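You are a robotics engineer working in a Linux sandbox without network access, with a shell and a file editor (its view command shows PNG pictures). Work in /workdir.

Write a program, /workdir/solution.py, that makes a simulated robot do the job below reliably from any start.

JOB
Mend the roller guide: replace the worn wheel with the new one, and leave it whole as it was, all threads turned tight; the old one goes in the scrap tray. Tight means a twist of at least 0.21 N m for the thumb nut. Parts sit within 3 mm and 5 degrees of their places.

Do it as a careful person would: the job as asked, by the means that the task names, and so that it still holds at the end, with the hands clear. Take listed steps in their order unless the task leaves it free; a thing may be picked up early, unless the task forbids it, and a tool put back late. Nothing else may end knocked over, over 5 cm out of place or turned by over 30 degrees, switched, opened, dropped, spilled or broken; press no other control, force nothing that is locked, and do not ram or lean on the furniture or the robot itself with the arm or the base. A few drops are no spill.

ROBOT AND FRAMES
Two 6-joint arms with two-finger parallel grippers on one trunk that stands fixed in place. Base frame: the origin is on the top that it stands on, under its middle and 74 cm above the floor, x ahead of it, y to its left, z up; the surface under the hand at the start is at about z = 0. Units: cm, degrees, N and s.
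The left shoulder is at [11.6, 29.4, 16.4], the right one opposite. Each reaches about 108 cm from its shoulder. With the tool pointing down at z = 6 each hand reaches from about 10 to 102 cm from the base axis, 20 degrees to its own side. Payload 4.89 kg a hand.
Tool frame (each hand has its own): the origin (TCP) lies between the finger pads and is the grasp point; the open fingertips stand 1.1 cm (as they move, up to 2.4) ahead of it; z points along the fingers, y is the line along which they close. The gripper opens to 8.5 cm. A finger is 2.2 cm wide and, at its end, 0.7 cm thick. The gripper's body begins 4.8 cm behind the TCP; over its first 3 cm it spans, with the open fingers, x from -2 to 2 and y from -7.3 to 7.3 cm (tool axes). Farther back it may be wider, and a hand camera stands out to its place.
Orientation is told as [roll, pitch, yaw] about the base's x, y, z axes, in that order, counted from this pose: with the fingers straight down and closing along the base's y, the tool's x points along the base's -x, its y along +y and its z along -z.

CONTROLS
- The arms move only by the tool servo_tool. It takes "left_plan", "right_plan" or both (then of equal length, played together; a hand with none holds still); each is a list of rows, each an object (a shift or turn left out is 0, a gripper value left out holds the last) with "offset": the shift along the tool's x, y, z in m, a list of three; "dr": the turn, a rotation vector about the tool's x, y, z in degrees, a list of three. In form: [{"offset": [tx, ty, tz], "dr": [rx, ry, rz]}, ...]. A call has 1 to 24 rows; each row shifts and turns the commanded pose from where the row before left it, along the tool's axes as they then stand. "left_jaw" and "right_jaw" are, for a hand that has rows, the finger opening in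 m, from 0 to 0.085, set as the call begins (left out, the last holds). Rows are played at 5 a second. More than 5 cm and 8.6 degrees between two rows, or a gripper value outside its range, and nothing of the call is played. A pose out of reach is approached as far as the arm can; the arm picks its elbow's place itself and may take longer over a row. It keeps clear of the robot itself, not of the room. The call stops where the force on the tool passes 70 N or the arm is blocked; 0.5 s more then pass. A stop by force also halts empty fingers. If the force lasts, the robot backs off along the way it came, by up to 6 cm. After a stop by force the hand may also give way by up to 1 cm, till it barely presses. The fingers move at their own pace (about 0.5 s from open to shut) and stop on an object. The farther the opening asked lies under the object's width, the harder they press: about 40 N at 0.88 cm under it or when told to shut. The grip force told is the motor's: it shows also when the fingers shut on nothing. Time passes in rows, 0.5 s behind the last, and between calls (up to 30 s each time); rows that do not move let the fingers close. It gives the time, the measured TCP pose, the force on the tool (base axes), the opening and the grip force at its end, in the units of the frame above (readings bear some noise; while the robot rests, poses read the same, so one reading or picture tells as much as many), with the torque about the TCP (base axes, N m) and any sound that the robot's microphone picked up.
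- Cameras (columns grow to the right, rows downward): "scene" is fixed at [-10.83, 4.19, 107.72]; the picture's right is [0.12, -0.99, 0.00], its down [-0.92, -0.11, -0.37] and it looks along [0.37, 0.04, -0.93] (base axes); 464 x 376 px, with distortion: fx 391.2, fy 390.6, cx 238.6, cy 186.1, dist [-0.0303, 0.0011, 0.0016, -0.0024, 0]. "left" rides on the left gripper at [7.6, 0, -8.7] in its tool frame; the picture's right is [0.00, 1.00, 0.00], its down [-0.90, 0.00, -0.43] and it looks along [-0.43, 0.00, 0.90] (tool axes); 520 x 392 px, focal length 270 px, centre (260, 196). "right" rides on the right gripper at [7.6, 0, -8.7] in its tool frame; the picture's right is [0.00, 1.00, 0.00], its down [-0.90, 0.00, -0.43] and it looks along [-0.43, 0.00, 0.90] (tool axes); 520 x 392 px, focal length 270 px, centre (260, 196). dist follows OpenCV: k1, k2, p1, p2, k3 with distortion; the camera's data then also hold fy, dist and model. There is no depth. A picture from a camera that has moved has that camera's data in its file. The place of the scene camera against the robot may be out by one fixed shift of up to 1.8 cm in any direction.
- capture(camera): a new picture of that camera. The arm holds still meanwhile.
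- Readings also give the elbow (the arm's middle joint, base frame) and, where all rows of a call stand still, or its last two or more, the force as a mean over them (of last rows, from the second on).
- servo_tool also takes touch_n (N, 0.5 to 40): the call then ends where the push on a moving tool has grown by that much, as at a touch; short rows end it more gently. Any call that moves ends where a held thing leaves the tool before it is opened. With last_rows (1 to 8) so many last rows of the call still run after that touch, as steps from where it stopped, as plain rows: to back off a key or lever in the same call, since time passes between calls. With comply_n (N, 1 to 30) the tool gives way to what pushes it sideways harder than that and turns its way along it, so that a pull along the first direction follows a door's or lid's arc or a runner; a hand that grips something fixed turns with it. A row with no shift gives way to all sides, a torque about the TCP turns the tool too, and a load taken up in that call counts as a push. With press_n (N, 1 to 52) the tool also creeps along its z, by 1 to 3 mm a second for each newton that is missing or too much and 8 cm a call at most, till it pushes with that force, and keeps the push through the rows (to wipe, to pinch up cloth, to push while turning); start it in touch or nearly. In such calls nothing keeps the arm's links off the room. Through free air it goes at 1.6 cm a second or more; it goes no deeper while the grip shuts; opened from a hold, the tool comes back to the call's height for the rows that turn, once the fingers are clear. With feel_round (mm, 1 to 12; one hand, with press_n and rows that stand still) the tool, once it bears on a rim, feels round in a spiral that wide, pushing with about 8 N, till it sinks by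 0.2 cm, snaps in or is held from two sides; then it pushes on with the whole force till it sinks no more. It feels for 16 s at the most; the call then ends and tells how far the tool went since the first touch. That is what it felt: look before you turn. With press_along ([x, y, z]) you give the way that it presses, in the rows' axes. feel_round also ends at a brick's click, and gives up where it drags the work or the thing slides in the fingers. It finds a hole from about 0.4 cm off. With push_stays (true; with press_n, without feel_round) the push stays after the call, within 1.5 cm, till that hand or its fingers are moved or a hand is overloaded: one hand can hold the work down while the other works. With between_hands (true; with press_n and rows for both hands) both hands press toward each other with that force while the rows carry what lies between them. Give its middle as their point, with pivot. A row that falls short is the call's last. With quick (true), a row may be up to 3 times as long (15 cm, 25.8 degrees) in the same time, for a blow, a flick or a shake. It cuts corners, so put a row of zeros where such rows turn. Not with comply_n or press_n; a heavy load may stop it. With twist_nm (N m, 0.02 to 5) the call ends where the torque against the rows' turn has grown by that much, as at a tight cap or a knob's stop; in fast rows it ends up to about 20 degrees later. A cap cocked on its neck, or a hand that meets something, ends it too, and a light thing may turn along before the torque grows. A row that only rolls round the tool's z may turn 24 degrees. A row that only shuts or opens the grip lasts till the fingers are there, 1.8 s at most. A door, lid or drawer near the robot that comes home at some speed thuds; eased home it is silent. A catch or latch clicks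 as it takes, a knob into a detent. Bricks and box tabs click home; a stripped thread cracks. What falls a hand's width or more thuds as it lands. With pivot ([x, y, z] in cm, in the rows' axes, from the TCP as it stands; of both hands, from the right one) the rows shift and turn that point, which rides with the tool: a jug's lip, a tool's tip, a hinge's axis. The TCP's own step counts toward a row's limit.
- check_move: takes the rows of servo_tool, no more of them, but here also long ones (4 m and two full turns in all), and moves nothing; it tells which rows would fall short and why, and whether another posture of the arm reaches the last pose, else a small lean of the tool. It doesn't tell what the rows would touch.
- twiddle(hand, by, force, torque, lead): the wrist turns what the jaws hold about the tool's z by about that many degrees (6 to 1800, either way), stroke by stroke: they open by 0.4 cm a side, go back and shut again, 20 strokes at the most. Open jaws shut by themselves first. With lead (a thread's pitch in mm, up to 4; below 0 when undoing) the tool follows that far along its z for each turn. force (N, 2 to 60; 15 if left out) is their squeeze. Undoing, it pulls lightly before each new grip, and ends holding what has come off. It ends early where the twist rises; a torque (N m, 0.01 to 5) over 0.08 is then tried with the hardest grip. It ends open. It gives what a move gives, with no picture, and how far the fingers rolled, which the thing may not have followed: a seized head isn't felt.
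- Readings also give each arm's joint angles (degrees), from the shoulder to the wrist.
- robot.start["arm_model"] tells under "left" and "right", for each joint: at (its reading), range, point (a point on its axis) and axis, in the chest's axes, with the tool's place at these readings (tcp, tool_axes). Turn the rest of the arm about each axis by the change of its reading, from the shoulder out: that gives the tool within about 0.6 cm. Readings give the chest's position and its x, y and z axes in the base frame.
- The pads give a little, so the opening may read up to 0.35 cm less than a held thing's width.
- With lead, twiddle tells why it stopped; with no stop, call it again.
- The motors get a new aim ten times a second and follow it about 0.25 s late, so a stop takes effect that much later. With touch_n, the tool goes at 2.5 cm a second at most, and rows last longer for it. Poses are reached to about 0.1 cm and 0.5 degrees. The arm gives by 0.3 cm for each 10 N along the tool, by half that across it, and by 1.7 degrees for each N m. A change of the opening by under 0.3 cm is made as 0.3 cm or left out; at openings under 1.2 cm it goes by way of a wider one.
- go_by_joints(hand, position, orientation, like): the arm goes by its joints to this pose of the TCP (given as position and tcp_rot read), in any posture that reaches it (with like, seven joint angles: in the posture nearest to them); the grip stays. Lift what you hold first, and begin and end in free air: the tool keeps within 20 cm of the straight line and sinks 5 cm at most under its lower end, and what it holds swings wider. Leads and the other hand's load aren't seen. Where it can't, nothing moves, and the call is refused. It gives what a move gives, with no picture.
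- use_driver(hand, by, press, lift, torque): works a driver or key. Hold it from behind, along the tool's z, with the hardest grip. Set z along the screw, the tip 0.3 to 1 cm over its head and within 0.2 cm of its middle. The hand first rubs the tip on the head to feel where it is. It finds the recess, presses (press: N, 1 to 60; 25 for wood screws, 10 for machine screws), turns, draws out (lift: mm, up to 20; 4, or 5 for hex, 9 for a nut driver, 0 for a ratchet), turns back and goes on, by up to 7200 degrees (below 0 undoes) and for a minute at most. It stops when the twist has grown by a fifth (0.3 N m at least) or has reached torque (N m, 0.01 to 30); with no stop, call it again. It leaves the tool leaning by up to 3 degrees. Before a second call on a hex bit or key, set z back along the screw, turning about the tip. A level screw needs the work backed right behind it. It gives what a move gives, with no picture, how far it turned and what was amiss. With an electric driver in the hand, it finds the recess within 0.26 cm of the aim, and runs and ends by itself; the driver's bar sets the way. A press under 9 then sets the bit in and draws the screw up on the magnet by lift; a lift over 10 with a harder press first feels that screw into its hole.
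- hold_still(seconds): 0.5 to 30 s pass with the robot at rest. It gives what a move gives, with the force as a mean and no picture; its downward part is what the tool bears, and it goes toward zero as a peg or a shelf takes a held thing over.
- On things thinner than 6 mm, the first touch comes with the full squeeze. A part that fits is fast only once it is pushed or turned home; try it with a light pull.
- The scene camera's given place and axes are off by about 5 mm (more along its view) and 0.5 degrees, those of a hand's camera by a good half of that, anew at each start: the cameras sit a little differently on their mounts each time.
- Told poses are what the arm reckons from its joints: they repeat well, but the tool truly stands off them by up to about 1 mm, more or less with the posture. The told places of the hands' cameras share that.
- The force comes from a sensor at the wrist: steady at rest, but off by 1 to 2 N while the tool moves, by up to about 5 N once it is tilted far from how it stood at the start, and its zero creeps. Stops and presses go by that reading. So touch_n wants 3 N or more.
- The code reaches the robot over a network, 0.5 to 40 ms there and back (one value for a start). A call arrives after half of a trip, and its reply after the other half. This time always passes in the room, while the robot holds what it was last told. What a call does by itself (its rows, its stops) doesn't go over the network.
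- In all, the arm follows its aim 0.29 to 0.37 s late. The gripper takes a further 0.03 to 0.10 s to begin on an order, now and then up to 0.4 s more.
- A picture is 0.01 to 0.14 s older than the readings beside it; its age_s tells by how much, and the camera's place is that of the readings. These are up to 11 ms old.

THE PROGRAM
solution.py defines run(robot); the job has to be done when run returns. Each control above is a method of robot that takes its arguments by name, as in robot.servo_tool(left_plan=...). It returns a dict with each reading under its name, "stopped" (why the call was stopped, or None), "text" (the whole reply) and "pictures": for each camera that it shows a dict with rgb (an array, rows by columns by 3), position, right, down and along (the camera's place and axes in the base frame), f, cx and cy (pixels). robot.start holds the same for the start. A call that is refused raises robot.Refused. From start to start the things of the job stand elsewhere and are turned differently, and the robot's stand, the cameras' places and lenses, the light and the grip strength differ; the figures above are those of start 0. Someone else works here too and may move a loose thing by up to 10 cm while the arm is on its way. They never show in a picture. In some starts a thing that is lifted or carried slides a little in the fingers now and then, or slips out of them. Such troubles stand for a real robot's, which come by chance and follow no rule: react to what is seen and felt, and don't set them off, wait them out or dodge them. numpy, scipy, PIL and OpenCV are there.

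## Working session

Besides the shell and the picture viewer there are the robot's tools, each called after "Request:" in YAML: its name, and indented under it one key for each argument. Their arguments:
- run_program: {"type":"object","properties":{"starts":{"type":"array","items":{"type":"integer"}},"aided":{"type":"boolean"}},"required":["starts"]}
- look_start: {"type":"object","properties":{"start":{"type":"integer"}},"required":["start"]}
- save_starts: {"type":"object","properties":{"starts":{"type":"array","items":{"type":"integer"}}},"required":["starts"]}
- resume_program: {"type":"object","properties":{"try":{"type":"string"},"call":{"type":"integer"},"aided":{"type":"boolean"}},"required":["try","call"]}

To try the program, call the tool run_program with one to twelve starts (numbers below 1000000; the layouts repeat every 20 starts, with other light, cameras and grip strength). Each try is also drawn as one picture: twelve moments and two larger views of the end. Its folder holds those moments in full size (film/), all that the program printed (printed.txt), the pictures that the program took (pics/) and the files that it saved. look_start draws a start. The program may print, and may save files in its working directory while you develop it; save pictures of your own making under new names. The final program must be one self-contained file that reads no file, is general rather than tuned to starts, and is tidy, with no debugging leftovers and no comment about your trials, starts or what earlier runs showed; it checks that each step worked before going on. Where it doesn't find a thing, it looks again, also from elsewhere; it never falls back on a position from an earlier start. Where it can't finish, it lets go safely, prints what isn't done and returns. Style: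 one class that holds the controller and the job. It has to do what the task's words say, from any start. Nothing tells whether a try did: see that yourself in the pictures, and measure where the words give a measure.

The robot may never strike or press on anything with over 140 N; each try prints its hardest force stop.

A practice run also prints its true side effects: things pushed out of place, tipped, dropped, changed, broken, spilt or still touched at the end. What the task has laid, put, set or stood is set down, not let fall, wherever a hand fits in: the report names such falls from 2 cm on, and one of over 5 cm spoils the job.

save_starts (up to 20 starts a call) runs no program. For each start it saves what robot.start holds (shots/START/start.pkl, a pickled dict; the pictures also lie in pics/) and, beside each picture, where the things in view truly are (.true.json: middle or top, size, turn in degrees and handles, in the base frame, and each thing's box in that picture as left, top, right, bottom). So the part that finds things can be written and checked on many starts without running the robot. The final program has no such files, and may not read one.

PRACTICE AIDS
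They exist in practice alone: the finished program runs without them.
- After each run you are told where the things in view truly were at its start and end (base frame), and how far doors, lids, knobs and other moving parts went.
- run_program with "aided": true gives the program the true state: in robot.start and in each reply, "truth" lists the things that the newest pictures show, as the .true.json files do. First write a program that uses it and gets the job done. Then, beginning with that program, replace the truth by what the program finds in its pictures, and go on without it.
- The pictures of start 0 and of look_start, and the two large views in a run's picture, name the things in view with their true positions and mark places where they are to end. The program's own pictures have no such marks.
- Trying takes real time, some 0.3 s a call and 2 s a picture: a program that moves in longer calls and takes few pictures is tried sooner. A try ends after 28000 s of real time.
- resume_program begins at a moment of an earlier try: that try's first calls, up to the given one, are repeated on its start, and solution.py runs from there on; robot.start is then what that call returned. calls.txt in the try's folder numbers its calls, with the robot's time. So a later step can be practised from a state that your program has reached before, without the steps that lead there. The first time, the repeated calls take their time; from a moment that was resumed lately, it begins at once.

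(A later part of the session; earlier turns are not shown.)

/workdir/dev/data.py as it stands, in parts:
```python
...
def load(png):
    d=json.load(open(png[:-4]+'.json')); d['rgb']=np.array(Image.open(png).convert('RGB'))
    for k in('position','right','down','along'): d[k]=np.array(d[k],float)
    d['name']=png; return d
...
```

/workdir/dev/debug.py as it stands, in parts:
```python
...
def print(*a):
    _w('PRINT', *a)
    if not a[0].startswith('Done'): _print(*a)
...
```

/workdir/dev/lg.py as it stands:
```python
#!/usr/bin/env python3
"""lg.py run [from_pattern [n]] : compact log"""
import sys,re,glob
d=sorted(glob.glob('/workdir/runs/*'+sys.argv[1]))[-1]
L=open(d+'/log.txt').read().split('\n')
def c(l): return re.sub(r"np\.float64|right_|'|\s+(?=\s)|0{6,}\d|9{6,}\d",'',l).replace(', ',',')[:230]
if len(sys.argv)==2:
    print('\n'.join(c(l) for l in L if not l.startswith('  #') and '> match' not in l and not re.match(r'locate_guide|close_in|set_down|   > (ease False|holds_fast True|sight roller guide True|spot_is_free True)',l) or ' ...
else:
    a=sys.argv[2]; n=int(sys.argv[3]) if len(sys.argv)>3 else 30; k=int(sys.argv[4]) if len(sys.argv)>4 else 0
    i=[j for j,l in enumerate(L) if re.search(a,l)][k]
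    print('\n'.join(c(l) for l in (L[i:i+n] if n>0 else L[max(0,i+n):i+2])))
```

```bash
cd /workdir; ls -la --time-style=full-iso runs/011_start*/log.txt | awk '{print $7,$9}' | cut -c1-8,19- | sort | tr '\n' ' '; echo; dev/lg.py 011_start12 'slipped out' -8 | cut -c1-170;  dev/lg.py 011_start12 'slipped out' 34 | cut -c1-150; echo ...; dev/lg.py 011_start12 'new wheel: the arm stopped' -12 | cut -c1-150
```

```text
21:00:01 runs/011_start5/log.txt 21:00:09 runs/011_start2/log.txt 21:00:26 runs/011_start9/log.txt 21:00:56 runs/011_start14/log.txt 21:00:59 runs/011_start4/log.txt 21:01:09 runs/011_start6/log.txt 21:01:11 runs/011_start8/log.txt 21:01:26 runs/011_start3/log.txt 21:01:34 runs/011_start12/log.txt 21:03:16 runs/011_start17/log.txt 21:03:54 runs/011_start19/log.txt 21:04:14 runs/011_start13/log.txt 
 # 166 294.7 r 2 [21.46,0.06,10.81] [0.0,-0.3,89.9] F [0.26,-0.12,0.47] T [0.07,0.02,0.05] w 2.8 35.5 
 > ease False
 # 167 296.5 r 6 {touch_n: 18} [21.43,0.02,13.65] [0.0,-0.3,89.9] F [0.2,0.1,-3.1] T [-0.01,0.03,-0.01] w 2.8 35.7 
 # 168 297.6 r 2 [21.4,0.03,17.97] [0.0,-0.3,89.9] F [0.4,0.0,-2.8] T [0.0,0.05,-0.02] w 2.8 36.1 
park 
 # 169 check every row is in reach
 # 170 298.6 r 2 [21.41,0.11,24.0] [-0.1,0.1,89.9] F [-0.1,0.3,-3.1] T [-0.03,-0.03,-0.01] w 2.8 35.7 
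 # 171 300.2 r 6 [33.87,-10.93,23.98] [0.0,-0.2,101.0] F [0.1,-0.1,-0.1] T [-0.01,0.01,-0.02] w 2.13 0.1 STOP [heard: thud,stopped in row 5 (right hand): the held thing l
PRINT With the tie bar: it slipped out of the fingers.
back_off 
PRINT With the tie bar: it slipped out of the fingers.
back_off 
 # 172 301.3 r 1 {jaw: 0.0313} [33.87,-10.93,23.96] [0.0,0.0,101.1] F [0.24,0.28,-0.05] T [-0.06,0.03,-0.02] w 3.11 0.1 
set_aside tie bar 
 # 173 302.9 r 2 {jaw: 0.085} [33.85,-10.92,29.02] [0.0,0.0,101.1] F [0.3,0.2,-0.6] T [-0.02,0.03,-0.01] w 8.51 0.0 
 # 174 303.8 r 1 [33.85,-10.92,29.02] [0.0,0.0,101.1] F [0.33,0.35,-0.48] T [-0.04,0.02,-0.01] w 8.51 0.1 
 # 175 capture
 > match tie bar [ 31.3 -10.78 0. ] [ 0. 0. 98.81] 0.28
 > sight tie bar False [ 33.87 -10.93 0. ] 89.94
 # 176 309.3 r 24 [33.86,-10.92,29.01] [-0.1,0.0,-79.1] F [0.4,0.0,-0.1] T [0.01,0.05,-0.01] w 8.51 0.0 
 # 177 310.1 r 1 [33.86,-10.92,29.03] [-0.1,-0.1,-79.0] F [0.54,-0.06,-0.18] T [-0.01,0.05,-0.01] w 8.51 0.1 
 # 178 capture
 > match tie bar [ 31.47 -11.83 0. ] [ 0. 0. 98.81] 0.28
 > sight tie bar False [ 33.87 -10.93 0. ] 89.94
 # 179 313.0 r 11 [32.97,4.9,40.12] [0.1,-0.2,0.2] F [0.4,0.0,-0.3] T [0.0,0.04,-0.02] w 8.51 0.0 
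 # 180 313.9 r 1 [32.97,4.88,40.12] [0.2,-0.2,0.1] F [0.5,-0.02,-0.34] T [-0.02,0.08,-0.03] w 8.51 0.0 
 # 181 capture
 > match tie bar [31.3 -9.76 0. ] [ 0. 0. 98.83] 0.31
 > sight tie bar False [ 33.87 -10.93 0. ] 89.94
 # 182 319.4 r 24 [27.99,5.07,39.95] [0.0,0.1,179.9] F [0.5,0.1,-0.1] T [0.0,0.07,-0.01] w 8.51 0.1 
 # 183 320.2 r 1 [28.0,5.07,39.94] [0.0,0.0,179.7] F [0.5,0.22,-0.18] T [-0.01,0.07,-0.02] w 8.51 0.1 
 # 184 capture
 > match tie bar [ -9.06 -27.37 0. ] [ 0. 0. 34.58] 0.17
 > match tie bar [-8.39 38.32 0. ] [ 0. 0. 144.34] 0.17
 > match tie bar [ 31.52 -12.09 0. ] [ 0. 0. 98.87] 0.29
 > sight tie bar False [ 33.87 -10.93 0. ] 89.94
 # 185 325.7 r 24 [31.53,-14.12,39.91] [0.2,0.3,-5.0] F [-0.3,0.0,0.1] T [0.01,-0.03,-0.02] w 8.51 0.1 
 # 186 328.6 r 11 [30.09,-22.04,39.91] [-0.3,0.1,-90.0] F [0.3,0.9,-0.6] T [-0.12,0.06,-0.02] w 8.51 0.1 
 # 187 329.4 r 1 [30.1,-22.04,39.91] [-0.3,0.1,-89.9] F [0.26,0.85,-0.66] T [-0.12,0.06,-0.01] w 8.51 0.0 
 # 188 capture
 > match tie bar [56.56 -8.54 0. ] [ 0. 0. -1.07] 0.3
 > match tie bar [ 31.56 -11.18 0. ] [ 0. 0. 98.8] 0.17
 > sight tie bar False [ 33.87 -10.93 0. ] 89.94
 # 189 334.9 r 24 [23.88,23.92,39.86] [-0.4,0.2,90.1] F [0.2,0.1,-0.3] T [0.0,0.02,-0.01] w 8.51 0.0 
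...
 > match scrap tray [ 28.81 -30.79 0. ] [ 0. 0. 102.33] 0.42
 > match scrap tray [ 28.81 -30.8 0. ] [ 0. 0. 102.35] 0.42
 > sight scrap tray True [ 28.81 -30.8 0. ] 102.35
set_down 0.4 
 # 334 565.7 l 2 [28.85,-30.99,5.82] [0.1,-0.3,-15.1] F [-0.7,0.9,-0.5] T [-0.13,-0.1,0.06] w 5.21 35.1 
 # 335 568.7 l 12 {touch_n: 4} [28.88,-31.01,3.26] [0.1,-0.3,-15.1] F [-0.3,1.1,0.4] T [-0.21,-0.05,0.05] w 5.21 34.9 STOP 
 # 336 569.8 l 1 {left_jaw: 0.068} [28.88,-31.01,3.26] [0.1,-0.3,-15.1] F [-0.44,1.43,-0.13] T [-0.19,-0.04,0.04] w 6.8 0.1 
 # 337 571.0 l 3 [28.86,-30.96,9.03] [0.0,-0.3,-15.1] F [-0.5,0.5,-0.4] T [-0.07,-0.06,0.04] w 6.8 0.0 
PRINT Done: put the worn wheel in the tray.
fit new wheel 
 # 338 572.9 l 6 [28.83,-31.04,32.95] [0.0,0.1,-15.1] F [-0.7,0.8,-0.3] T [-0.09,-0.09,0.04] w 6.8 0.2 
 # 339 576.6 l 24 [65.05,10.01,39.94] [3.9,-5.8,8.1] F [-1.3,0.6,0.6] T [-0.14,-0.1,0.01] w 6.8 0.1 STOP [stops so far: 1,the hardest at 76 N,stopped 
PRINT With the new wheel: the arm stopped (stopped in row 16 (left hand): the force on the tool passed its limit at 76 N (the readings are from after 
back_off 
```

View /workdir/runs/011_start12/film.png

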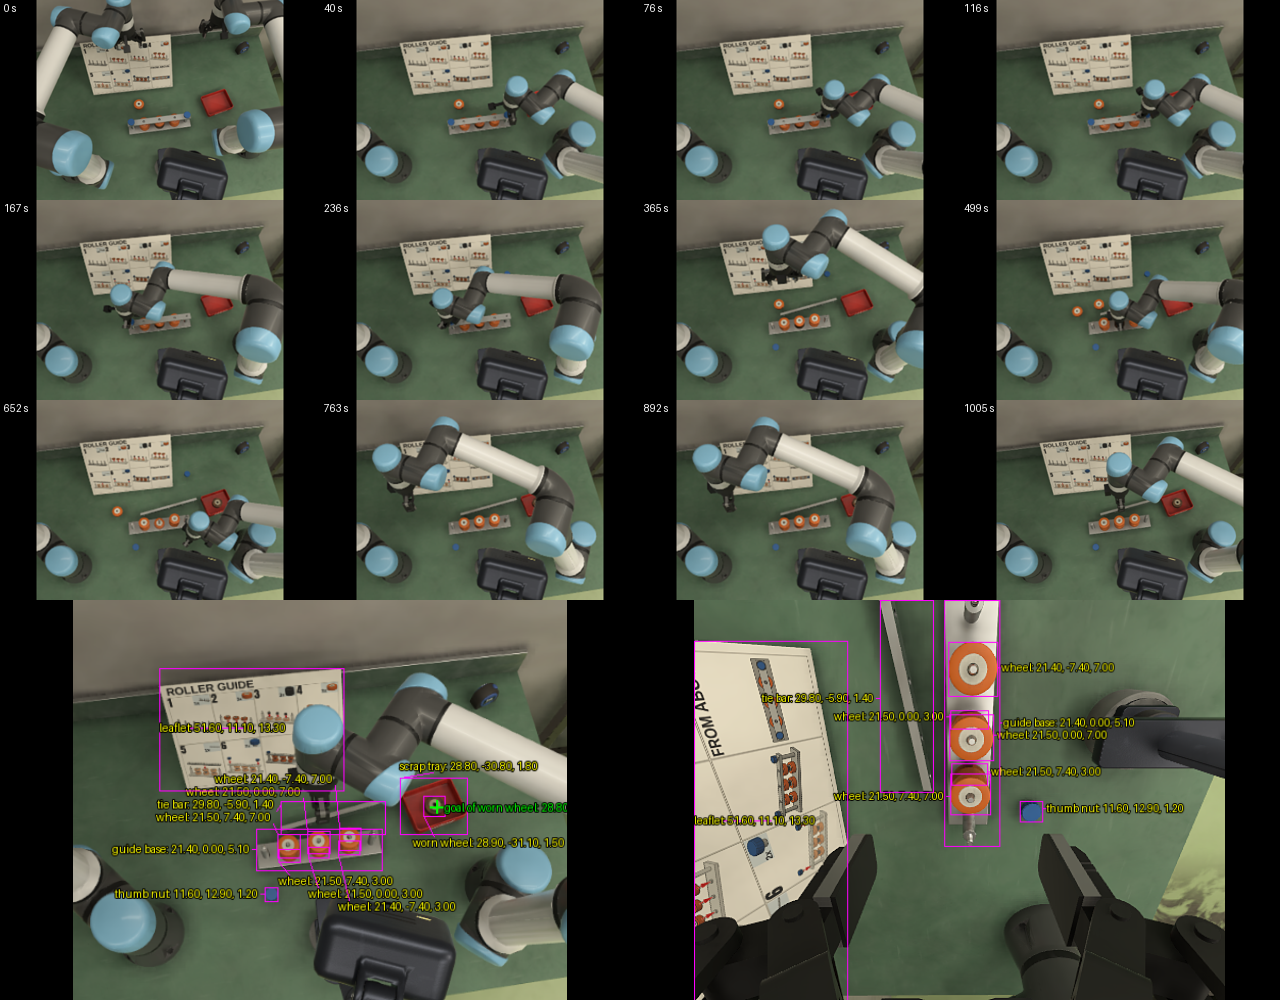

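```bash
cd /workdir; dev/lg.py 011_start19 'slipped out' -6 | cut -c1-150;  dev/lg.py 011_start19 | sed -n '/slipped out/,/Done: put the worn/p' | cut -c1-130; echo; dev/lg.py 011_start19 '^put_in_tray' 26 | grep -v match| cut -c1-140; dev/lg.py 011_start9 | grep -E "choose|grasp_yaw|sight [^r]|pick_up" | cut -c1-100
```

```text
 # 183 307.1 r 4 [26.51,0.11,13.05] [-0.2,0.0,89.9] F [-0.39,0.43,-0.79] T [-0.08,-0.05,-0.02] w 7.07 0.1 
 # 184 309.5 r 9 {touch_n: 8} [26.53,0.08,8.68] [-0.2,0.0,89.9] F [-0.6,0.5,-0.5] T [-0.07,-0.04,0.0] w 7.07 0.1 
 # 185 311.2 r 1 {jaw: (0.045)} [26.51,0.12,8.73] [-0.2,0.0,89.9] F [-0.82,0.46,0.26] T [-0.03,-0.08,0.0] w 5.22 38.1 
 # 186 312.2 r 2 [26.51,0.12,8.72] [-0.2,0.0,89.9] F [-0.86,0.27,-0.02] T [-0.04,-0.13,0.0] w 5.22 37.4 
 > ease False
 # 187 314.2 r 8 {touch_n: 18} [26.52,0.11,12.14] [0.2,-0.1,89.9] F [-0.8,0.6,-1.1] T [-0.06,-0.09,-0.03] w 4.48 0.0 STOP [stopped in row 8 (right han
PRINT With the upper wheel: it slipped out of the fingers.
back_off 
PRINT With the upper wheel: it slipped out of the fingers.
back_off 
set_aside upper wheel 
 > sight upper wheel False [26.52 0.11 0. ] 90.03
 > sight upper wheel False [26.52 0.11 0. ] 90.03
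 > sight upper wheel False [26.52 0.11 0. ] 90.03
 > sight upper wheel False [26.52 0.11 0. ] 90.03
 > sight upper wheel False [26.52 0.11 0. ] 90.03
 > sight upper wheel False [26.52 0.11 0. ] 90.03
 > sight upper wheel False [26.52 0.11 0. ] 90.03
 > sight upper wheel False [26.52 0.11 0. ] 90.03
 > sight upper wheel False [26.52 0.11 0. ] 90.03
 > sight upper wheel False [26.52 0.11 0. ] 90.03
 > sight upper wheel False [26.52 0.11 0. ] 90.03
 > sight upper wheel False [26.52 0.11 0. ] 90.03
 > sight upper wheel False [26.52 0.11 0. ] 90.03
 > sight upper wheel False [26.52 0.11 0. ] 90.03
 > sight upper wheel False [26.52 0.11 0. ] 90.03
 > sight upper wheel False [26.52 0.11 0. ] 90.03
slide_off upper wheel 
park 
 TRUE held wheel [0.16 0.07 1.71] tilt 1 yaw -89.0
PRINT Done: take off the upper wheel.
set_aside spacer 
slide_off spacer 
park 
 TRUE held black spacer [0.05 0.05 2.05] tilt 0 yaw -44.0
PRINT Done: take off the spacer.
scrap worn wheel 
 > sight scrap tray True [ 23.66 -33.1 0. ] 179.76
slide_off worn wheel 
put_in_tray 
 > grasp_yaw -89.95060972661804
 TRUE held worn wheel [-0.1 -0.02 1.73] tilt 1 yaw -90.0
 > sight scrap tray True [ 23.51 -32.95 0. ] 179.83
PRINT Done: put the worn wheel in the tray.

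put_in_tray 
 # 300 check every row is in reach
 > grasp_yaw -89.95060972661804
 # 301 508.1 l 8 [23.57,-33.12,17.88] [0.0,0.1,-90.0] F [0.6,0.2,0.0] T [-0.04,0.1,0.0] w 5.22 37.9 
 # 302 509.2 l 2 [23.72,-33.1,9.45] [0.0,0.1,-90.0] F [1.0,-0.2,-0.5] T [0.02,0.16,0.02] w 5.22 37.9 
 # 303 510.0 l 1 [23.72,-33.1,9.43] [0.0,0.1,-90.0] F [0.89,-0.15,-0.35] T [0.01,0.15,0.02] w 5.22 38.2 
 # 304 capture
 TRUE held worn wheel [-0.1 -0.02 1.73] tilt 1 yaw -90.0
 > sight scrap tray True [ 23.51 -32.95 0. ] 179.83
set_down 0.4 
 # 305 511.1 l 2 [23.7,-33.11,5.79] [0.0,0.1,-90.0] F [0.6,-0.2,0.1] T [0.03,0.08,0.01] w 5.22 37.3 
 # 306 514.2 l 12 {touch_n: 4} [23.71,-33.08,3.22] [0.0,0.1,-90.0] F [0.7,0.0,1.4] T [-0.01,0.07,0.0] w 5.22 37.2 STOP 
 # 307 515.4 l 1 {left_jaw: 0.068} [23.7,-33.08,3.21] [0.0,0.1,-90.0] F [0.55,0.15,0.71] T [0.01,0.08,-0.01] w 6.81 0.1 
 # 308 516.6 l 3 [23.72,-33.11,9.02] [0.0,0.1,-90.0] F [1.5,0.5,0.1] T [-0.07,0.22,-0.02] w 6.81 0.1 
PRINT Done: put the worn wheel in the tray.
fit new wheel 
 # 309 518.5 l 6 [23.65,-33.06,33.06] [0.0,0.0,-90.0] F [0.0,-0.3,-0.2] T [0.05,0.01,0.0] w 6.81 0.1 
 # 310 524.0 l 24 [68.09,42.49,44.67] [-0.4,-0.1,-12.8] F [0.6,-0.2,0.2] T [0.03,0.08,0.0] w 6.81 0.0 
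 # 311 529.4 l 24 [16.19,87.88,56.37] [-0.2,0.1,64.6] F [0.6,-0.3,-0.3] T [0.03,0.1,-0.02] w 6.81 0.0 
 # 312 532.2 l 11 [-9.53,79.03,61.76] [-0.1,0.1,100.2] F [0.2,-0.1,0.2] T [0.0,0.05,0.0] w 6.81 0.1 
 # 313 533.1 l 1 [-9.5,79.05,61.75] [-0.1,0.2,100.2] F [0.49,-0.01,0.27] T [-0.03,0.08,0.0] w 6.81 0.1 
locate_guide 
 # 314 538.5 r 24 [49.81,-32.57,41.58] [-0.3,-0.3,-29.4] F [-0.4,0.4,-0.8] T [-0.07,-0.04,-0.03] w 8.47 0.1 
 # 315 541.2 r 10 [26.32,0.12,33.0] [-0.1,-0.1,0.2] F [-0.7,0.0,-0.7] T [0.03,-0.08,-0.02] w 8.47 0.0 
 > sight scrap tray True [ 21.04 -29.13 0. ] 114.79
 > sight new wheel True [36.92 26.64 0. ] 90.0
 > choose_spot tie bar (array([13.,10.,0.]),(90.07392441217569))
 > choose_spot upper wheel (array([ 13. ,-12.5,0. ]),(90.07392441217569))
 > choose_spot spacer (array([46.,28.,0.]),(45.073924412175685))
 > choose_spot thumb nut 1 (array([ 29.5,-20. ,0. ]),(0.07392441217568546))
 > choose_spot thumb nut 2 (array([ 35.5,-32. ,0. ]),(45.073924412175685))
 > sight scrap tray True [ 20.51 -29.06 0. ] 114.42
 > grasp_yaw -135.01947017900488
 > sight scrap tray True [ 20.22 -28.47 0. ] 114.6
pick_up new wheel right 
 > grasp_yaw 89.
 > sight new wheel True [36.93 27.03 0. ] 90.0
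pick_up spacer right 
 > grasp_yaw 44.8
 > sight spacer True [46.04 27.96 0. ] 44.8
pick_up upper wheel right 
 > grasp_yaw 89.7
 > sight upper wheel True [ 12.91 -12.38 0. ] 89.7
pick_up tie bar right 
 > grasp_yaw 90.3
 > sight tie bar True [13.01 9.92 0. ] 90.26
pick_up thumb nut 2 right 
 > grasp_yaw 45.
 > sight thumb nut 2 True [ 35.49 -31.98 0. ] 45.0
pick_up thumb nut 1 right 
 > grasp_yaw -0.2
 > sight thumb nut 1 True [ 29.51 -20.01 0. ] -0.2
```

```bash
cd /workdir; cat > dev/tr.py <<'E'
import pickle,sys,glob,numpy as np
d=sorted(glob.glob('/workdir/runs/*'+sys.argv[1]))[-1]
T=pickle.load(open(d+'/truth.pkl','rb'))
for name in sys.argv[2:]:
    last=None
    for n,tool,held,tr,mount,pos in T:
        v=[(t.get('centre'),t['yaw'],t.get('tilt')) for t in tr or [] if t['name']==name]
        if v and v!=last: print(name,n,v); last=v
E
python dev/tr.py 011_start9 leaflet; python dev/tr.py 011_start19 'scrap tray' 'worn wheel'; for s in 2 3 4 5 6 8 9 12 13 14 17 19; do echo -n "$s: "; grep -c feel_round runs/011_start$s/log.txt | tr '\n' ' '; grep -E "^tighten|> twist" runs/011_start$s/log.txt | awk '/twist/{printf "%s ",$3;next}{printf "| "}'; echo; done; grep -h "TRUE held" runs/011_start*/log.txt | awk '{gsub(/[][]/," "); n=NF; printf "%s %.1f %.1f %s\n",$3 $4 ~ /-|[0-9]/ ? $3 : $3 $4, $(n-6), $(n-4), $(n-2)}' | awk '($2>0.25||$2<-0.25||$3>2.25||$4>2)' 
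```

```text
leaflet 10 [([48.1, -4.4, 13.3], -99.0, 0)]
leaflet 220 [([48.4, -4.4, 13.3], -100.0, 0)]
scrap tray 16 [([25.1, -34.4, 1.8], -90.0, 0)]
scrap tray 318 [([24.0, -34.3, 1.8], -90.0, 0)]
worn wheel 10 [([26.5, 0.0, 3.0], -90.0, 0)]
worn wheel 152 [([26.4, 0.0, 3.0], -90.0, 0)]
worn wheel 255 [([26.5, 0.0, 3.0], -90.0, 0)]
worn wheel 304 [([23.7, -33.2, 7.7], -90.0, 1)]
worn wheel 318 [([22.9, -33.1, 1.5], -90.0, 0)]
2: 0 | 0.0 0.11 0.11 0.14 0.24 0.26 0.36 0.38 | 0.01 0.33 0.39 0.49 
3: 0 | 0.0 0.1 0.18 0.29 0.26 0.35 0.36 | -0.03 0.17 0.1 0.17 0.37 0.3 0.37 0.33 
4: 0 | 0.01 0.18 0.23 0.29 0.34 0.35 | 0.07 0.13 0.15 0.3 0.28 0.37 0.41 0.46 
5: 0 | 0.01 0.18 0.23 0.29 0.33 0.39 0.39 | -0.03 0.15 0.17 0.16 0.22 0.23 0.33 0.28 0.42 0.44 
6: 0 | -0.04 0.3 0.3 0.34 0.35 | -0.08 0.24 0.15 0.3 0.36 0.39 
8: 0 | -0.02 0.19 0.2 0.28 0.35 0.39 | -0.1 0.2 0.17 0.22 0.4 0.38 
9: 0 | -0.02 0.16 0.21 0.24 0.28 0.34 0.4 | 0.04 0.11 0.15 0.26 0.2 0.24 0.43 0.39 
12: 0 
13: 2 | 0.0 0.16 0.2 0.29 0.3 0.35 0.32 0.18 0.17 0.26 0.36 0.44 | -0.01 0.09 0.12 0.18 0.21 0.31 0.45 0.31 0.5 0.51 
14: 1 | 0.02 0.24 0.26 0.27 0.32 0.37 0.41 | 0.04 0.18 0.22 0.25 0.19 0.33 0.23 0.41 0.49 
17: 0 | -0.03 0.1 0.18 0.21 0.33 0.32 0.33 0.34 | -0.08 0.21 0.24 0.2 0.33 0.29 0.38 0.36 
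19: 1 | -0.04 0.12 0.12 0.23 0.26 0.27 0.28 0.36 0.39 | -0.03 0.17 0.16 0.16 0.29 0.26 0.37 0.31 0.39 0.38 
thumbnut -0.1 2.5 0
thumbnut 0.1 1.9 3
```

```bash
cd /workdir; python - <<'E'
import pickle,numpy as np
T=pickle.load(open('runs/011_start9/truth.pkl','rb'))
for n,tool,held,tr,mount,pos in T[:34]:
    v=[(t.get('centre'),t['yaw'],t['size']) for t in tr or [] if t['name']=='leaflet']
    if n>30: print(n,tool[0],held,v)
S=pickle.load(open('shots/9/start.pkl','rb')); m=S['arm_model']['right']
np.set_printoptions(precision=1,suppress=True)
for k in m: print(k,np.array(m[k]).round(1).tolist())
E
dev/lg.py 011_start9 '^slide_off spacer' 34 | grep -v match | cut -c1-110; ls runs/011_start19/pics | grep png | tr '\n' ' '; dev/lg.py 011_start19 '^scrap' 22 | cut -c1-100
```

```text
31 [26.79 -8.65 17.61] None [([48.1, -4.4, 13.3], -99.0, [42.0, 19.3, 26.5])]
34 [26.47  4.98 20.98] None [([48.1, -4.4, 13.3], -99.0, [42.0, 19.3, 26.5])]
88 [ 29.45 -19.96  15.04] thumb nut 1 [([48.1, -4.4, 13.3], -99.0, [42.0, 19.3, 26.5])]
96 [26.43  5.04 20.98] None [([48.1, -4.4, 13.3], -99.0, [42.0, 19.3, 26.5])]
149 [ 35.49 -32.    15.06] thumb nut 2 [([48.1, -4.4, 13.3], -99.0, [42.0, 19.3, 26.5])]
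158 [26.34  5.03 21.  ] None [([48.1, -4.4, 13.3], -99.0, [42.0, 19.3, 26.5])]
170 [12.99  9.97 15.  ] tie bar [([48.1, -4.4, 13.3], -99.0, [42.0, 19.3, 26.5])]
178 [26.39  5.01 21.01] None [([48.1, -4.4, 13.3], -99.0, [42.0, 19.3, 26.5])]
190 [ 12.88 -12.42  15.03] upper wheel [([48.1, -4.4, 13.3], -99.0, [42.0, 19.3, 26.5])]
198 [26.24  5.01 20.96] None [([48.1, -4.4, 13.3], -99.0, [42.0, 19.3, 26.5])]
212 [46.1  27.96 14.99] spacer [([48.1, -4.4, 13.3], -99.0, [42.0, 19.3, 26.5])]
220 [33.08  4.94 40.05] None [([48.4, -4.4, 13.3], -100.0, [42.0, 19.3, 26.5])]
223 [26.44  5.   21.  ] None [([48.4, -4.4, 13.3], -100.0, [42.0, 19.3, 26.5])]
242 [ 20.5  -28.92   9.37] worn wheel [([48.4, -4.4, 13.3], -100.0, [42.0, 19.3, 26.5])]
256 [26.51  5.04 21.07] None [([48.4, -4.4, 13.3], -100.0, [42.0, 19.3, 26.5])]
262 [36.92 26.53  9.82] None [([48.4, -4.4, 13.3], -100.0, [42.0, 19.3, 26.5])]
266 [36.94 27.02  2.85] new wheel [([48.4, -4.4, 13.3], -100.0, [42.0, 19.3, 26.5])]
271 [26.33  5.09 17.86] new wheel [([48.4, -4.4, 13.3], -100.0, [42.0, 19.3, 26.5])]
280 [26.4   5.09 21.01] None [([48.4, -4.4, 13.3], -100.0, [42.0, 19.3, 26.5])]
283 [26.43  5.   21.  ] None [([48.4, -4.4, 13.3], -100.0, [42.0, 19.3, 26.5])]
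289 [46.05 28.02  9.95] None [([48.4, -4.4, 13.3], -100.0, [42.0, 19.3, 26.5])]
293 [46.02 27.95  2.98] spacer [([48.4, -4.4, 13.3], -100.0, [42.0, 19.3, 26.5])]
299 [26.35  4.96 18.  ] spacer [([48.4, -4.4, 13.3], -100.0, [42.0, 19.3, 26.5])]
306 [26.47  5.08 20.96] None [([48.4, -4.4, 13.3], -100.0, [42.0, 19.3, 26.5])]
309 [26.41  4.96 21.05] None [([48.4, -4.4, 13.3], -100.0, [42.0, 19.3, 26.5])]
313 [ 12.74 -12.41  10.02] None [([48.4, -4.4, 13.3], -100.0, [42.0, 19.3, 26.5])]
321 [ 12.94 -12.34   2.88] upper wheel [([48.4, -4.4, 13.3], -100.0, [42.0, 19.3, 26.5])]
at [9.6, 0.3, 0.0, 97.7, 98.0, 90.0, 9.4]
range [[-170.0, 170.0], [-95.0, 112.0], [0.0, 0.0], [2.0, 164.0], [-66.0, 273.0], [-170.0, 170.0], [-175.0, 175.0]]
point [[6.0, -42.0, 0.0], [3.7, -28.4, 0.0], [3.7, -28.4, 0.0], [6.1, -41.3, 42.5], [44.4, -34.8, 37.0], [42.3, -22.3, 37.0], [52.2, -20.6, 27.1]]
axis [[0.0, 0.0, 1.0], [-0.2, 1.0, 0.0], [0.0, 0.0, 0.0], [-0.2, 1.0, 0.0], [0.2, -1.0, 0.0], [-1.0, -0.2, -0.0], [0.0, 0.0, -1.0]]
slide_off spacer 
 # 199 323.7 r 12 {jaw: 0.04} [26.39,4.96,16.05] [-0.2,0.0,89.8] F [-0.3,0.3,-0.3] T [-0.03,-0.06,-0.01] w 4.0
 # 200 324.5 r 1 [26.38,4.95,16.06] [-0.2,0.0,89.6] F [-0.24,0.19,-0.12] T [-0.01,-0.04,-0.01] w 4.0 0.0 
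close_in spacer [26.4 4.98 4.1 ] 89.93079176796942 5.98 
 # 201 325.9 r 4 [26.41,5.01,12.95] [0.3,0.0,90.1] F [-0.15,0.52,-0.47] T [-0.03,-0.04,-0.01] w 4.0 0.1 
 # 202 328.9 r 12 {touch_n: 8} [26.41,5.03,7.11] [0.3,0.0,90.1] F [-0.3,0.2,-0.1] T [-0.01,-0.05,-0.02] w 4.0 
 # 203 330.4 r 1 {jaw: (0.015)} [26.41,5.03,7.1] [0.3,0.0,90.1] F [-0.43,0.12,-0.21] T [0.0,-0.05,-0.02] w 2.2
 # 204 331.4 r 2 [26.41,5.03,7.1] [0.3,0.0,90.1] F [-0.48,0.13,-0.22] T [0.02,-0.06,-0.01] w 2.21 36.0 
 > ease False
 # 205 334.4 r 12 {touch_n: 18} [26.43,5.03,12.72] [0.3,0.0,90.1] F [-0.6,0.1,-0.4] T [-0.02,-0.09,-0.05] w 2.
 # 206 335.6 r 3 [26.4,4.99,18.01] [0.3,0.0,90.1] F [-0.1,0.4,-0.8] T [-0.05,-0.02,-0.03] w 2.21 36.3 
park 
 # 207 check every row is in reach
 # 208 337.0 r 4 [26.34,4.92,33.05] [-0.2,0.0,90.1] F [-0.2,0.3,-0.5] T [-0.05,-0.03,-0.03] w 2.21 35.5 
 # 209 339.2 r 7 [46.01,28.1,32.99] [0.2,0.2,45.3] F [-0.5,0.4,-0.8] T [-0.04,-0.08,-0.01] w 2.21 35.8 
 # 210 340.8 r 5 [46.09,27.99,14.98] [-0.1,-0.2,44.8] F [0.1,0.3,-0.8] T [-0.03,0.02,-0.02] w 2.21 36.2 
 # 211 341.6 r 1 [46.1,27.96,14.99] [-0.1,-0.2,44.8] F [0.09,0.22,-0.35] T [-0.02,0.02,-0.01] w 2.21 36.6 
 # 212 capture
 TRUE held black spacer [-0.02 -0.11 2.09] tilt 0 yaw -135.0
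 > spot_is_free True
set_down 0.0 
 # 213 343.0 r 4 [46.09,28.0,5.41] [-0.1,-0.2,44.8] F [-0.2,0.0,-0.4] T [0.0,-0.03,0.0] w 2.21 35.1 
 # 214 345.6 r 12 {touch_n: 4} [46.09,28.02,3.02] [-0.1,-0.2,44.8] F [-0.5,0.4,0.5] T [-0.03,-0.07,-0.01] w 2.
 # 215 346.6 r 1 {jaw: 0.04} [46.09,28.02,3.01] [-0.1,-0.2,44.8] F [-0.3,0.39,0.07] T [-0.04,-0.04,-0.01] w 4.
 # 216 347.8 r 3 [46.13,28.02,9.03] [-0.1,-0.2,44.8] F [-0.2,0.1,-1.0] T [0.0,-0.04,-0.03] w 3.96 0.0 
PRINT Done: take off the spacer.
scrap worn wheel 
 # 217 349.6 r 6 {jaw: 0.085} [46.04,28.01,32.97] [-0.1,-0.2,44.8] F [-0.3,0.3,-0.8] T [-0.03,-0.05,-0.02] w 8
 # 218 351.8 r 7 [33.12,4.93,40.02] [0.0,0.2,0.0] F [-0.4,0.4,-1.1] T [-0.06,-0.05,-0.02] w 8.52 0.1 
 # 219 352.6 r 1 [33.08,4.94,40.05] [-0.1,0.2,0.0] F [-0.26,0.1,-0.56] T [-0.01,-0.03,-0.02] w 8.52 0.0 
 # 220 capture
 > sight scrap tray True [ 20.51 -29.06 0. ] 114.42
000_left.png 000_right.png 000_scene.png 012_right.png 016_right.png 019_right.png 023_right.png 026_right.png 030_right.png 033_right.png 037_right.png 041_right.png 110_right.png 119_right.png 184_right.png 193_right.png 206_right.png 215_right.png 228_right.png 231_right.png 234_right.png 238_right.png 242_right.png 245_right.png 249_right.png 252_right.png 255_right.png 258_right.png 262_right.png 265_right.png 269_right.png 273_right.png 276_right.png 279_right.png 282_right.png 296_right.png 304_right.png 317_right.png 325_right.png 328_right.png 348_left.png 363_right.png 368_right.png 375_right.png 380_right.png 389_right.png 392_right.png 397_right.png 405_right.png 410_right.png 422_right.png 425_right.png 429_right.png 438_right.png 443_right.png 452_right.png 455_right.png 460_right.png 465_right.png 470_right.png 477_right.png 480_right.png 485_right.png 493_right.png 499_right.png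 555_right.png 558_right.png 563_right.png 572_right.png 577_right.png 632_right.png 635_right.png scrap worn wheel 
 # 280 465.8 r 18 {jaw: 0.085} [33.13,5.03,39.95] [-0.3,0.0,0.0] F [-1.0,0.7,-1.1] T [-0.1,-0.13,-0.
 # 281 466.6 r 1 [33.13,5.01,39.96] [-0.2,0.1,0.1] F [-0.87,0.33,-1.33] T [-0.04,-0.08,-0.04] w 8.47
 # 282 capture
 > match scrap tray [ 23.66 -33.1 0. ] [ 0. 0. 179.76] 0.38
 > match scrap tray [ 23.66 -33.1 0. ] [ 0. 0. 179.74] 0.38
 > sight scrap tray True [ 23.66 -33.1 0. ] 179.76
locate_guide 
 # 283 468.4 r 5 [26.51,0.17,20.96] [0.3,0.1,0.1] F [-0.2,0.7,-0.5] T [-0.09,0.02,-0.01] w 8.47 0.0 
 # 284 469.2 r 1 [26.46,0.15,21.03] [0.3,0.1,0.1] F [-0.41,0.47,-1.01] T [-0.06,-0.03,-0.01] w 8.47 
 # 285 capture
 > match roller guide [26.51 0.1 0. ] [ 0. 0. 90.05] 0.72
 > match roller guide [26.51 0.1 0. ] [ 0. 0. 90.05] 0.72
 > sight roller guide True [26.51 0.1 0. ] 90.05
 # 286 470.5 r 3 [26.49,0.22,32.99] [-0.1,0.0,0.1] F [-1.0,0.6,-1.5] T [-0.09,-0.1,-0.05] w 8.47 0.0
 # 287 476.1 r 24 [26.4,-78.7,53.52] [0.1,0.0,-70.4] F [-0.4,0.4,-1.1] T [-0.02,0.0,-0.03] w 8.47 0.
 # 288 479.6 r 10 [-9.6,-78.97,61.99] [-0.2,0.0,-99.8] F [-0.5,0.3,-0.9] T [-0.05,-0.06,-0.05] w 8.4
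 # 289 481.4 r 1 [-9.7,-79.0,61.98] [-0.2,0.0,-99.8] F [-0.76,0.24,-0.89] T [-0.03,-0.12,-0.03] w 8.
slide_off worn wheel 
 # 290 486.8 l 24 {left_jaw: 0.068} [49.79,32.74,41.59] [0.0,0.3,-33.8] F [0.5,0.1,-0.1] T [-0.01,0.
 # 291 489.4 l 10 {left_jaw: 0.068} [26.59,0.08,32.99] [0.1,0.0,-89.6] F [0.9,-0.4,-0.4] T [0.07,0.1
 # 292 490.9 l 4 [26.55,0.07,15.97] [-0.1,0.0,-90.0] F [0.9,0.7,0.3] T [-0.1,0.13,0.0] w 6.85 0.1 Traceback (most recent call last):
  File "<stdin>", line 8, in <module>
numpy._core._exceptions._UFuncOutputCastingError: Cannot cast ufunc 'multiply' output from dtype('float64') to dtype('bool') with casting rule 'same_kind'
```

View /workdir/runs/011_start9/film.png

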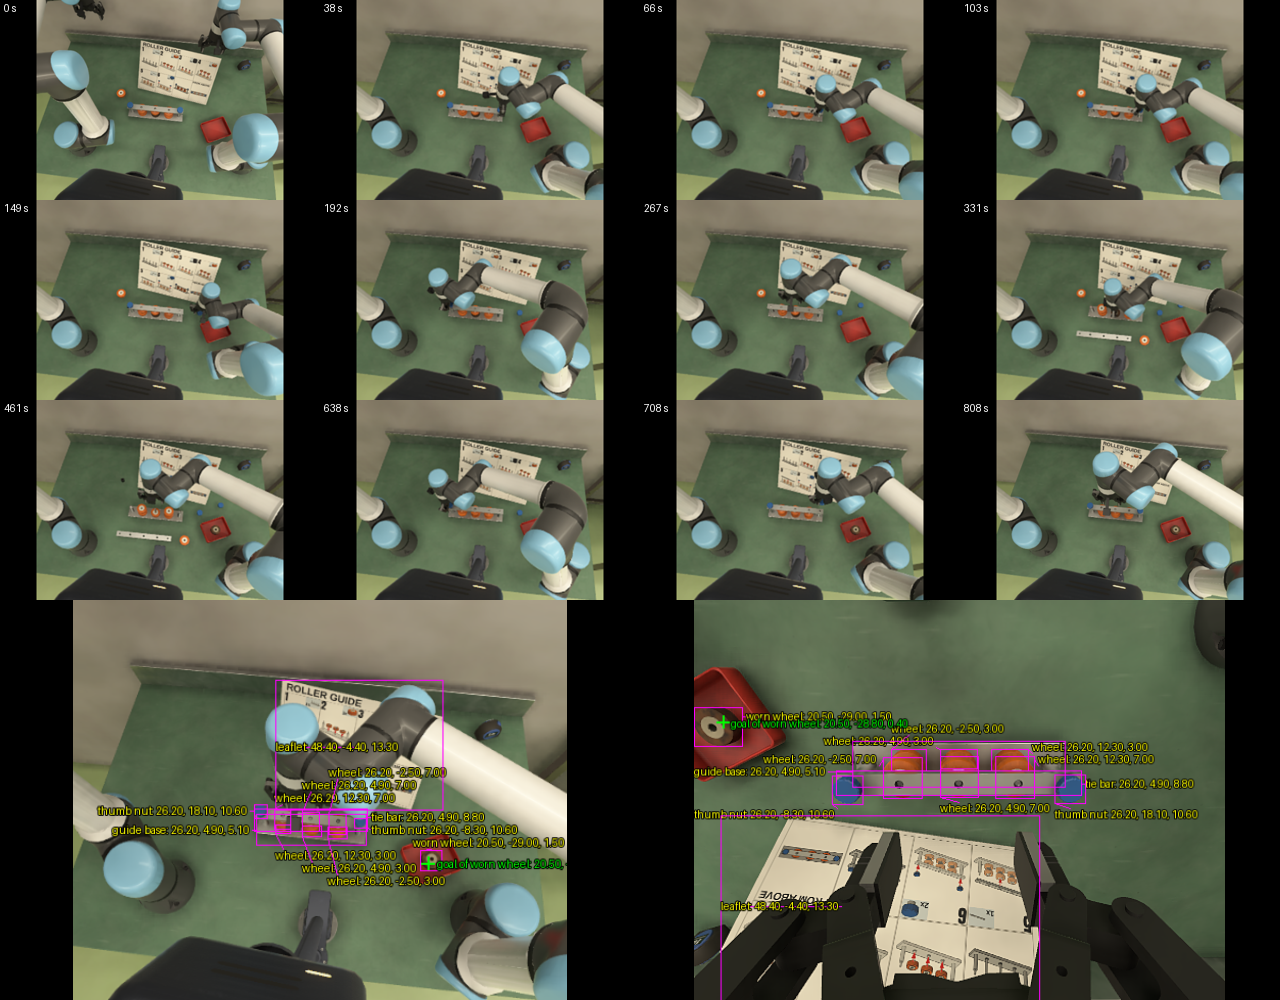

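```bash
cd /workdir; python - <<'E'
import pickle,numpy as np
S=pickle.load(open('shots/9/start.pkl','rb')); m=S['arm_model']['right']; print(m['tcp'],m['point'][4:])
from PIL import Image
R='runs/011_start19/pics/'
ims=[Image.open(R+f).convert('RGB') for f in ('012_right.png','016_right.png','328_right.png','348_left.png')]
ims.append(Image.open(R+'485_right.png').convert('RGB')); ims.append(Image.open(R+'493_right.png').convert('RGB'))
W=Image.new('RGB',(520*3,392*2))
for i,a in enumerate(ims): W.paste(a,(i%3*520,i//3*392))
W.save('dev/m.png')
E
dev/lg.py 011_start19 'capture' 12 | cut -c1-100
```

```text
[52.16, -20.59, 12.85] [[44.4, -34.78, 37.05], [42.28, -22.26, 37.05], [52.15, -20.59, 27.06]]
 # 10 capture
 > match roller guide [26.07 0.16 0. ] [ 0. 0. 89.62] 0.66
 > sight roller guide True [26.07 0.16 0. ] 89.62
 > match scrap tray [ 22.94 -33.02 0. ] [ 0. 0. 178.93] 0.39
 > sight scrap tray True [ 22.94 -33.02 0. ] 178.93
 > match new wheel [87.66 1.52 0. ] [ 0. 0. 90.] 0.2
 > match new wheel [28.3 33.73 0. ] [ 0. 0. 90.] 0.96
 > sight new wheel True [28.3 33.73 0. ] 90.0
 # 11 22.5 r 24 [27.98,4.96,39.96] [0.0,0.2,-179.9] F [0.3,0.1,-0.1] T [0.0,0.06,-0.01] w 8.51 0.0 
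 # 12 23.4 r 1 [27.99,4.97,39.95] [0.0,0.2,-180.0] F [0.03,0.26,-0.18] T [-0.04,-0.03,-0.02] w 8.51 
 # 13 capture
calibrate 
```

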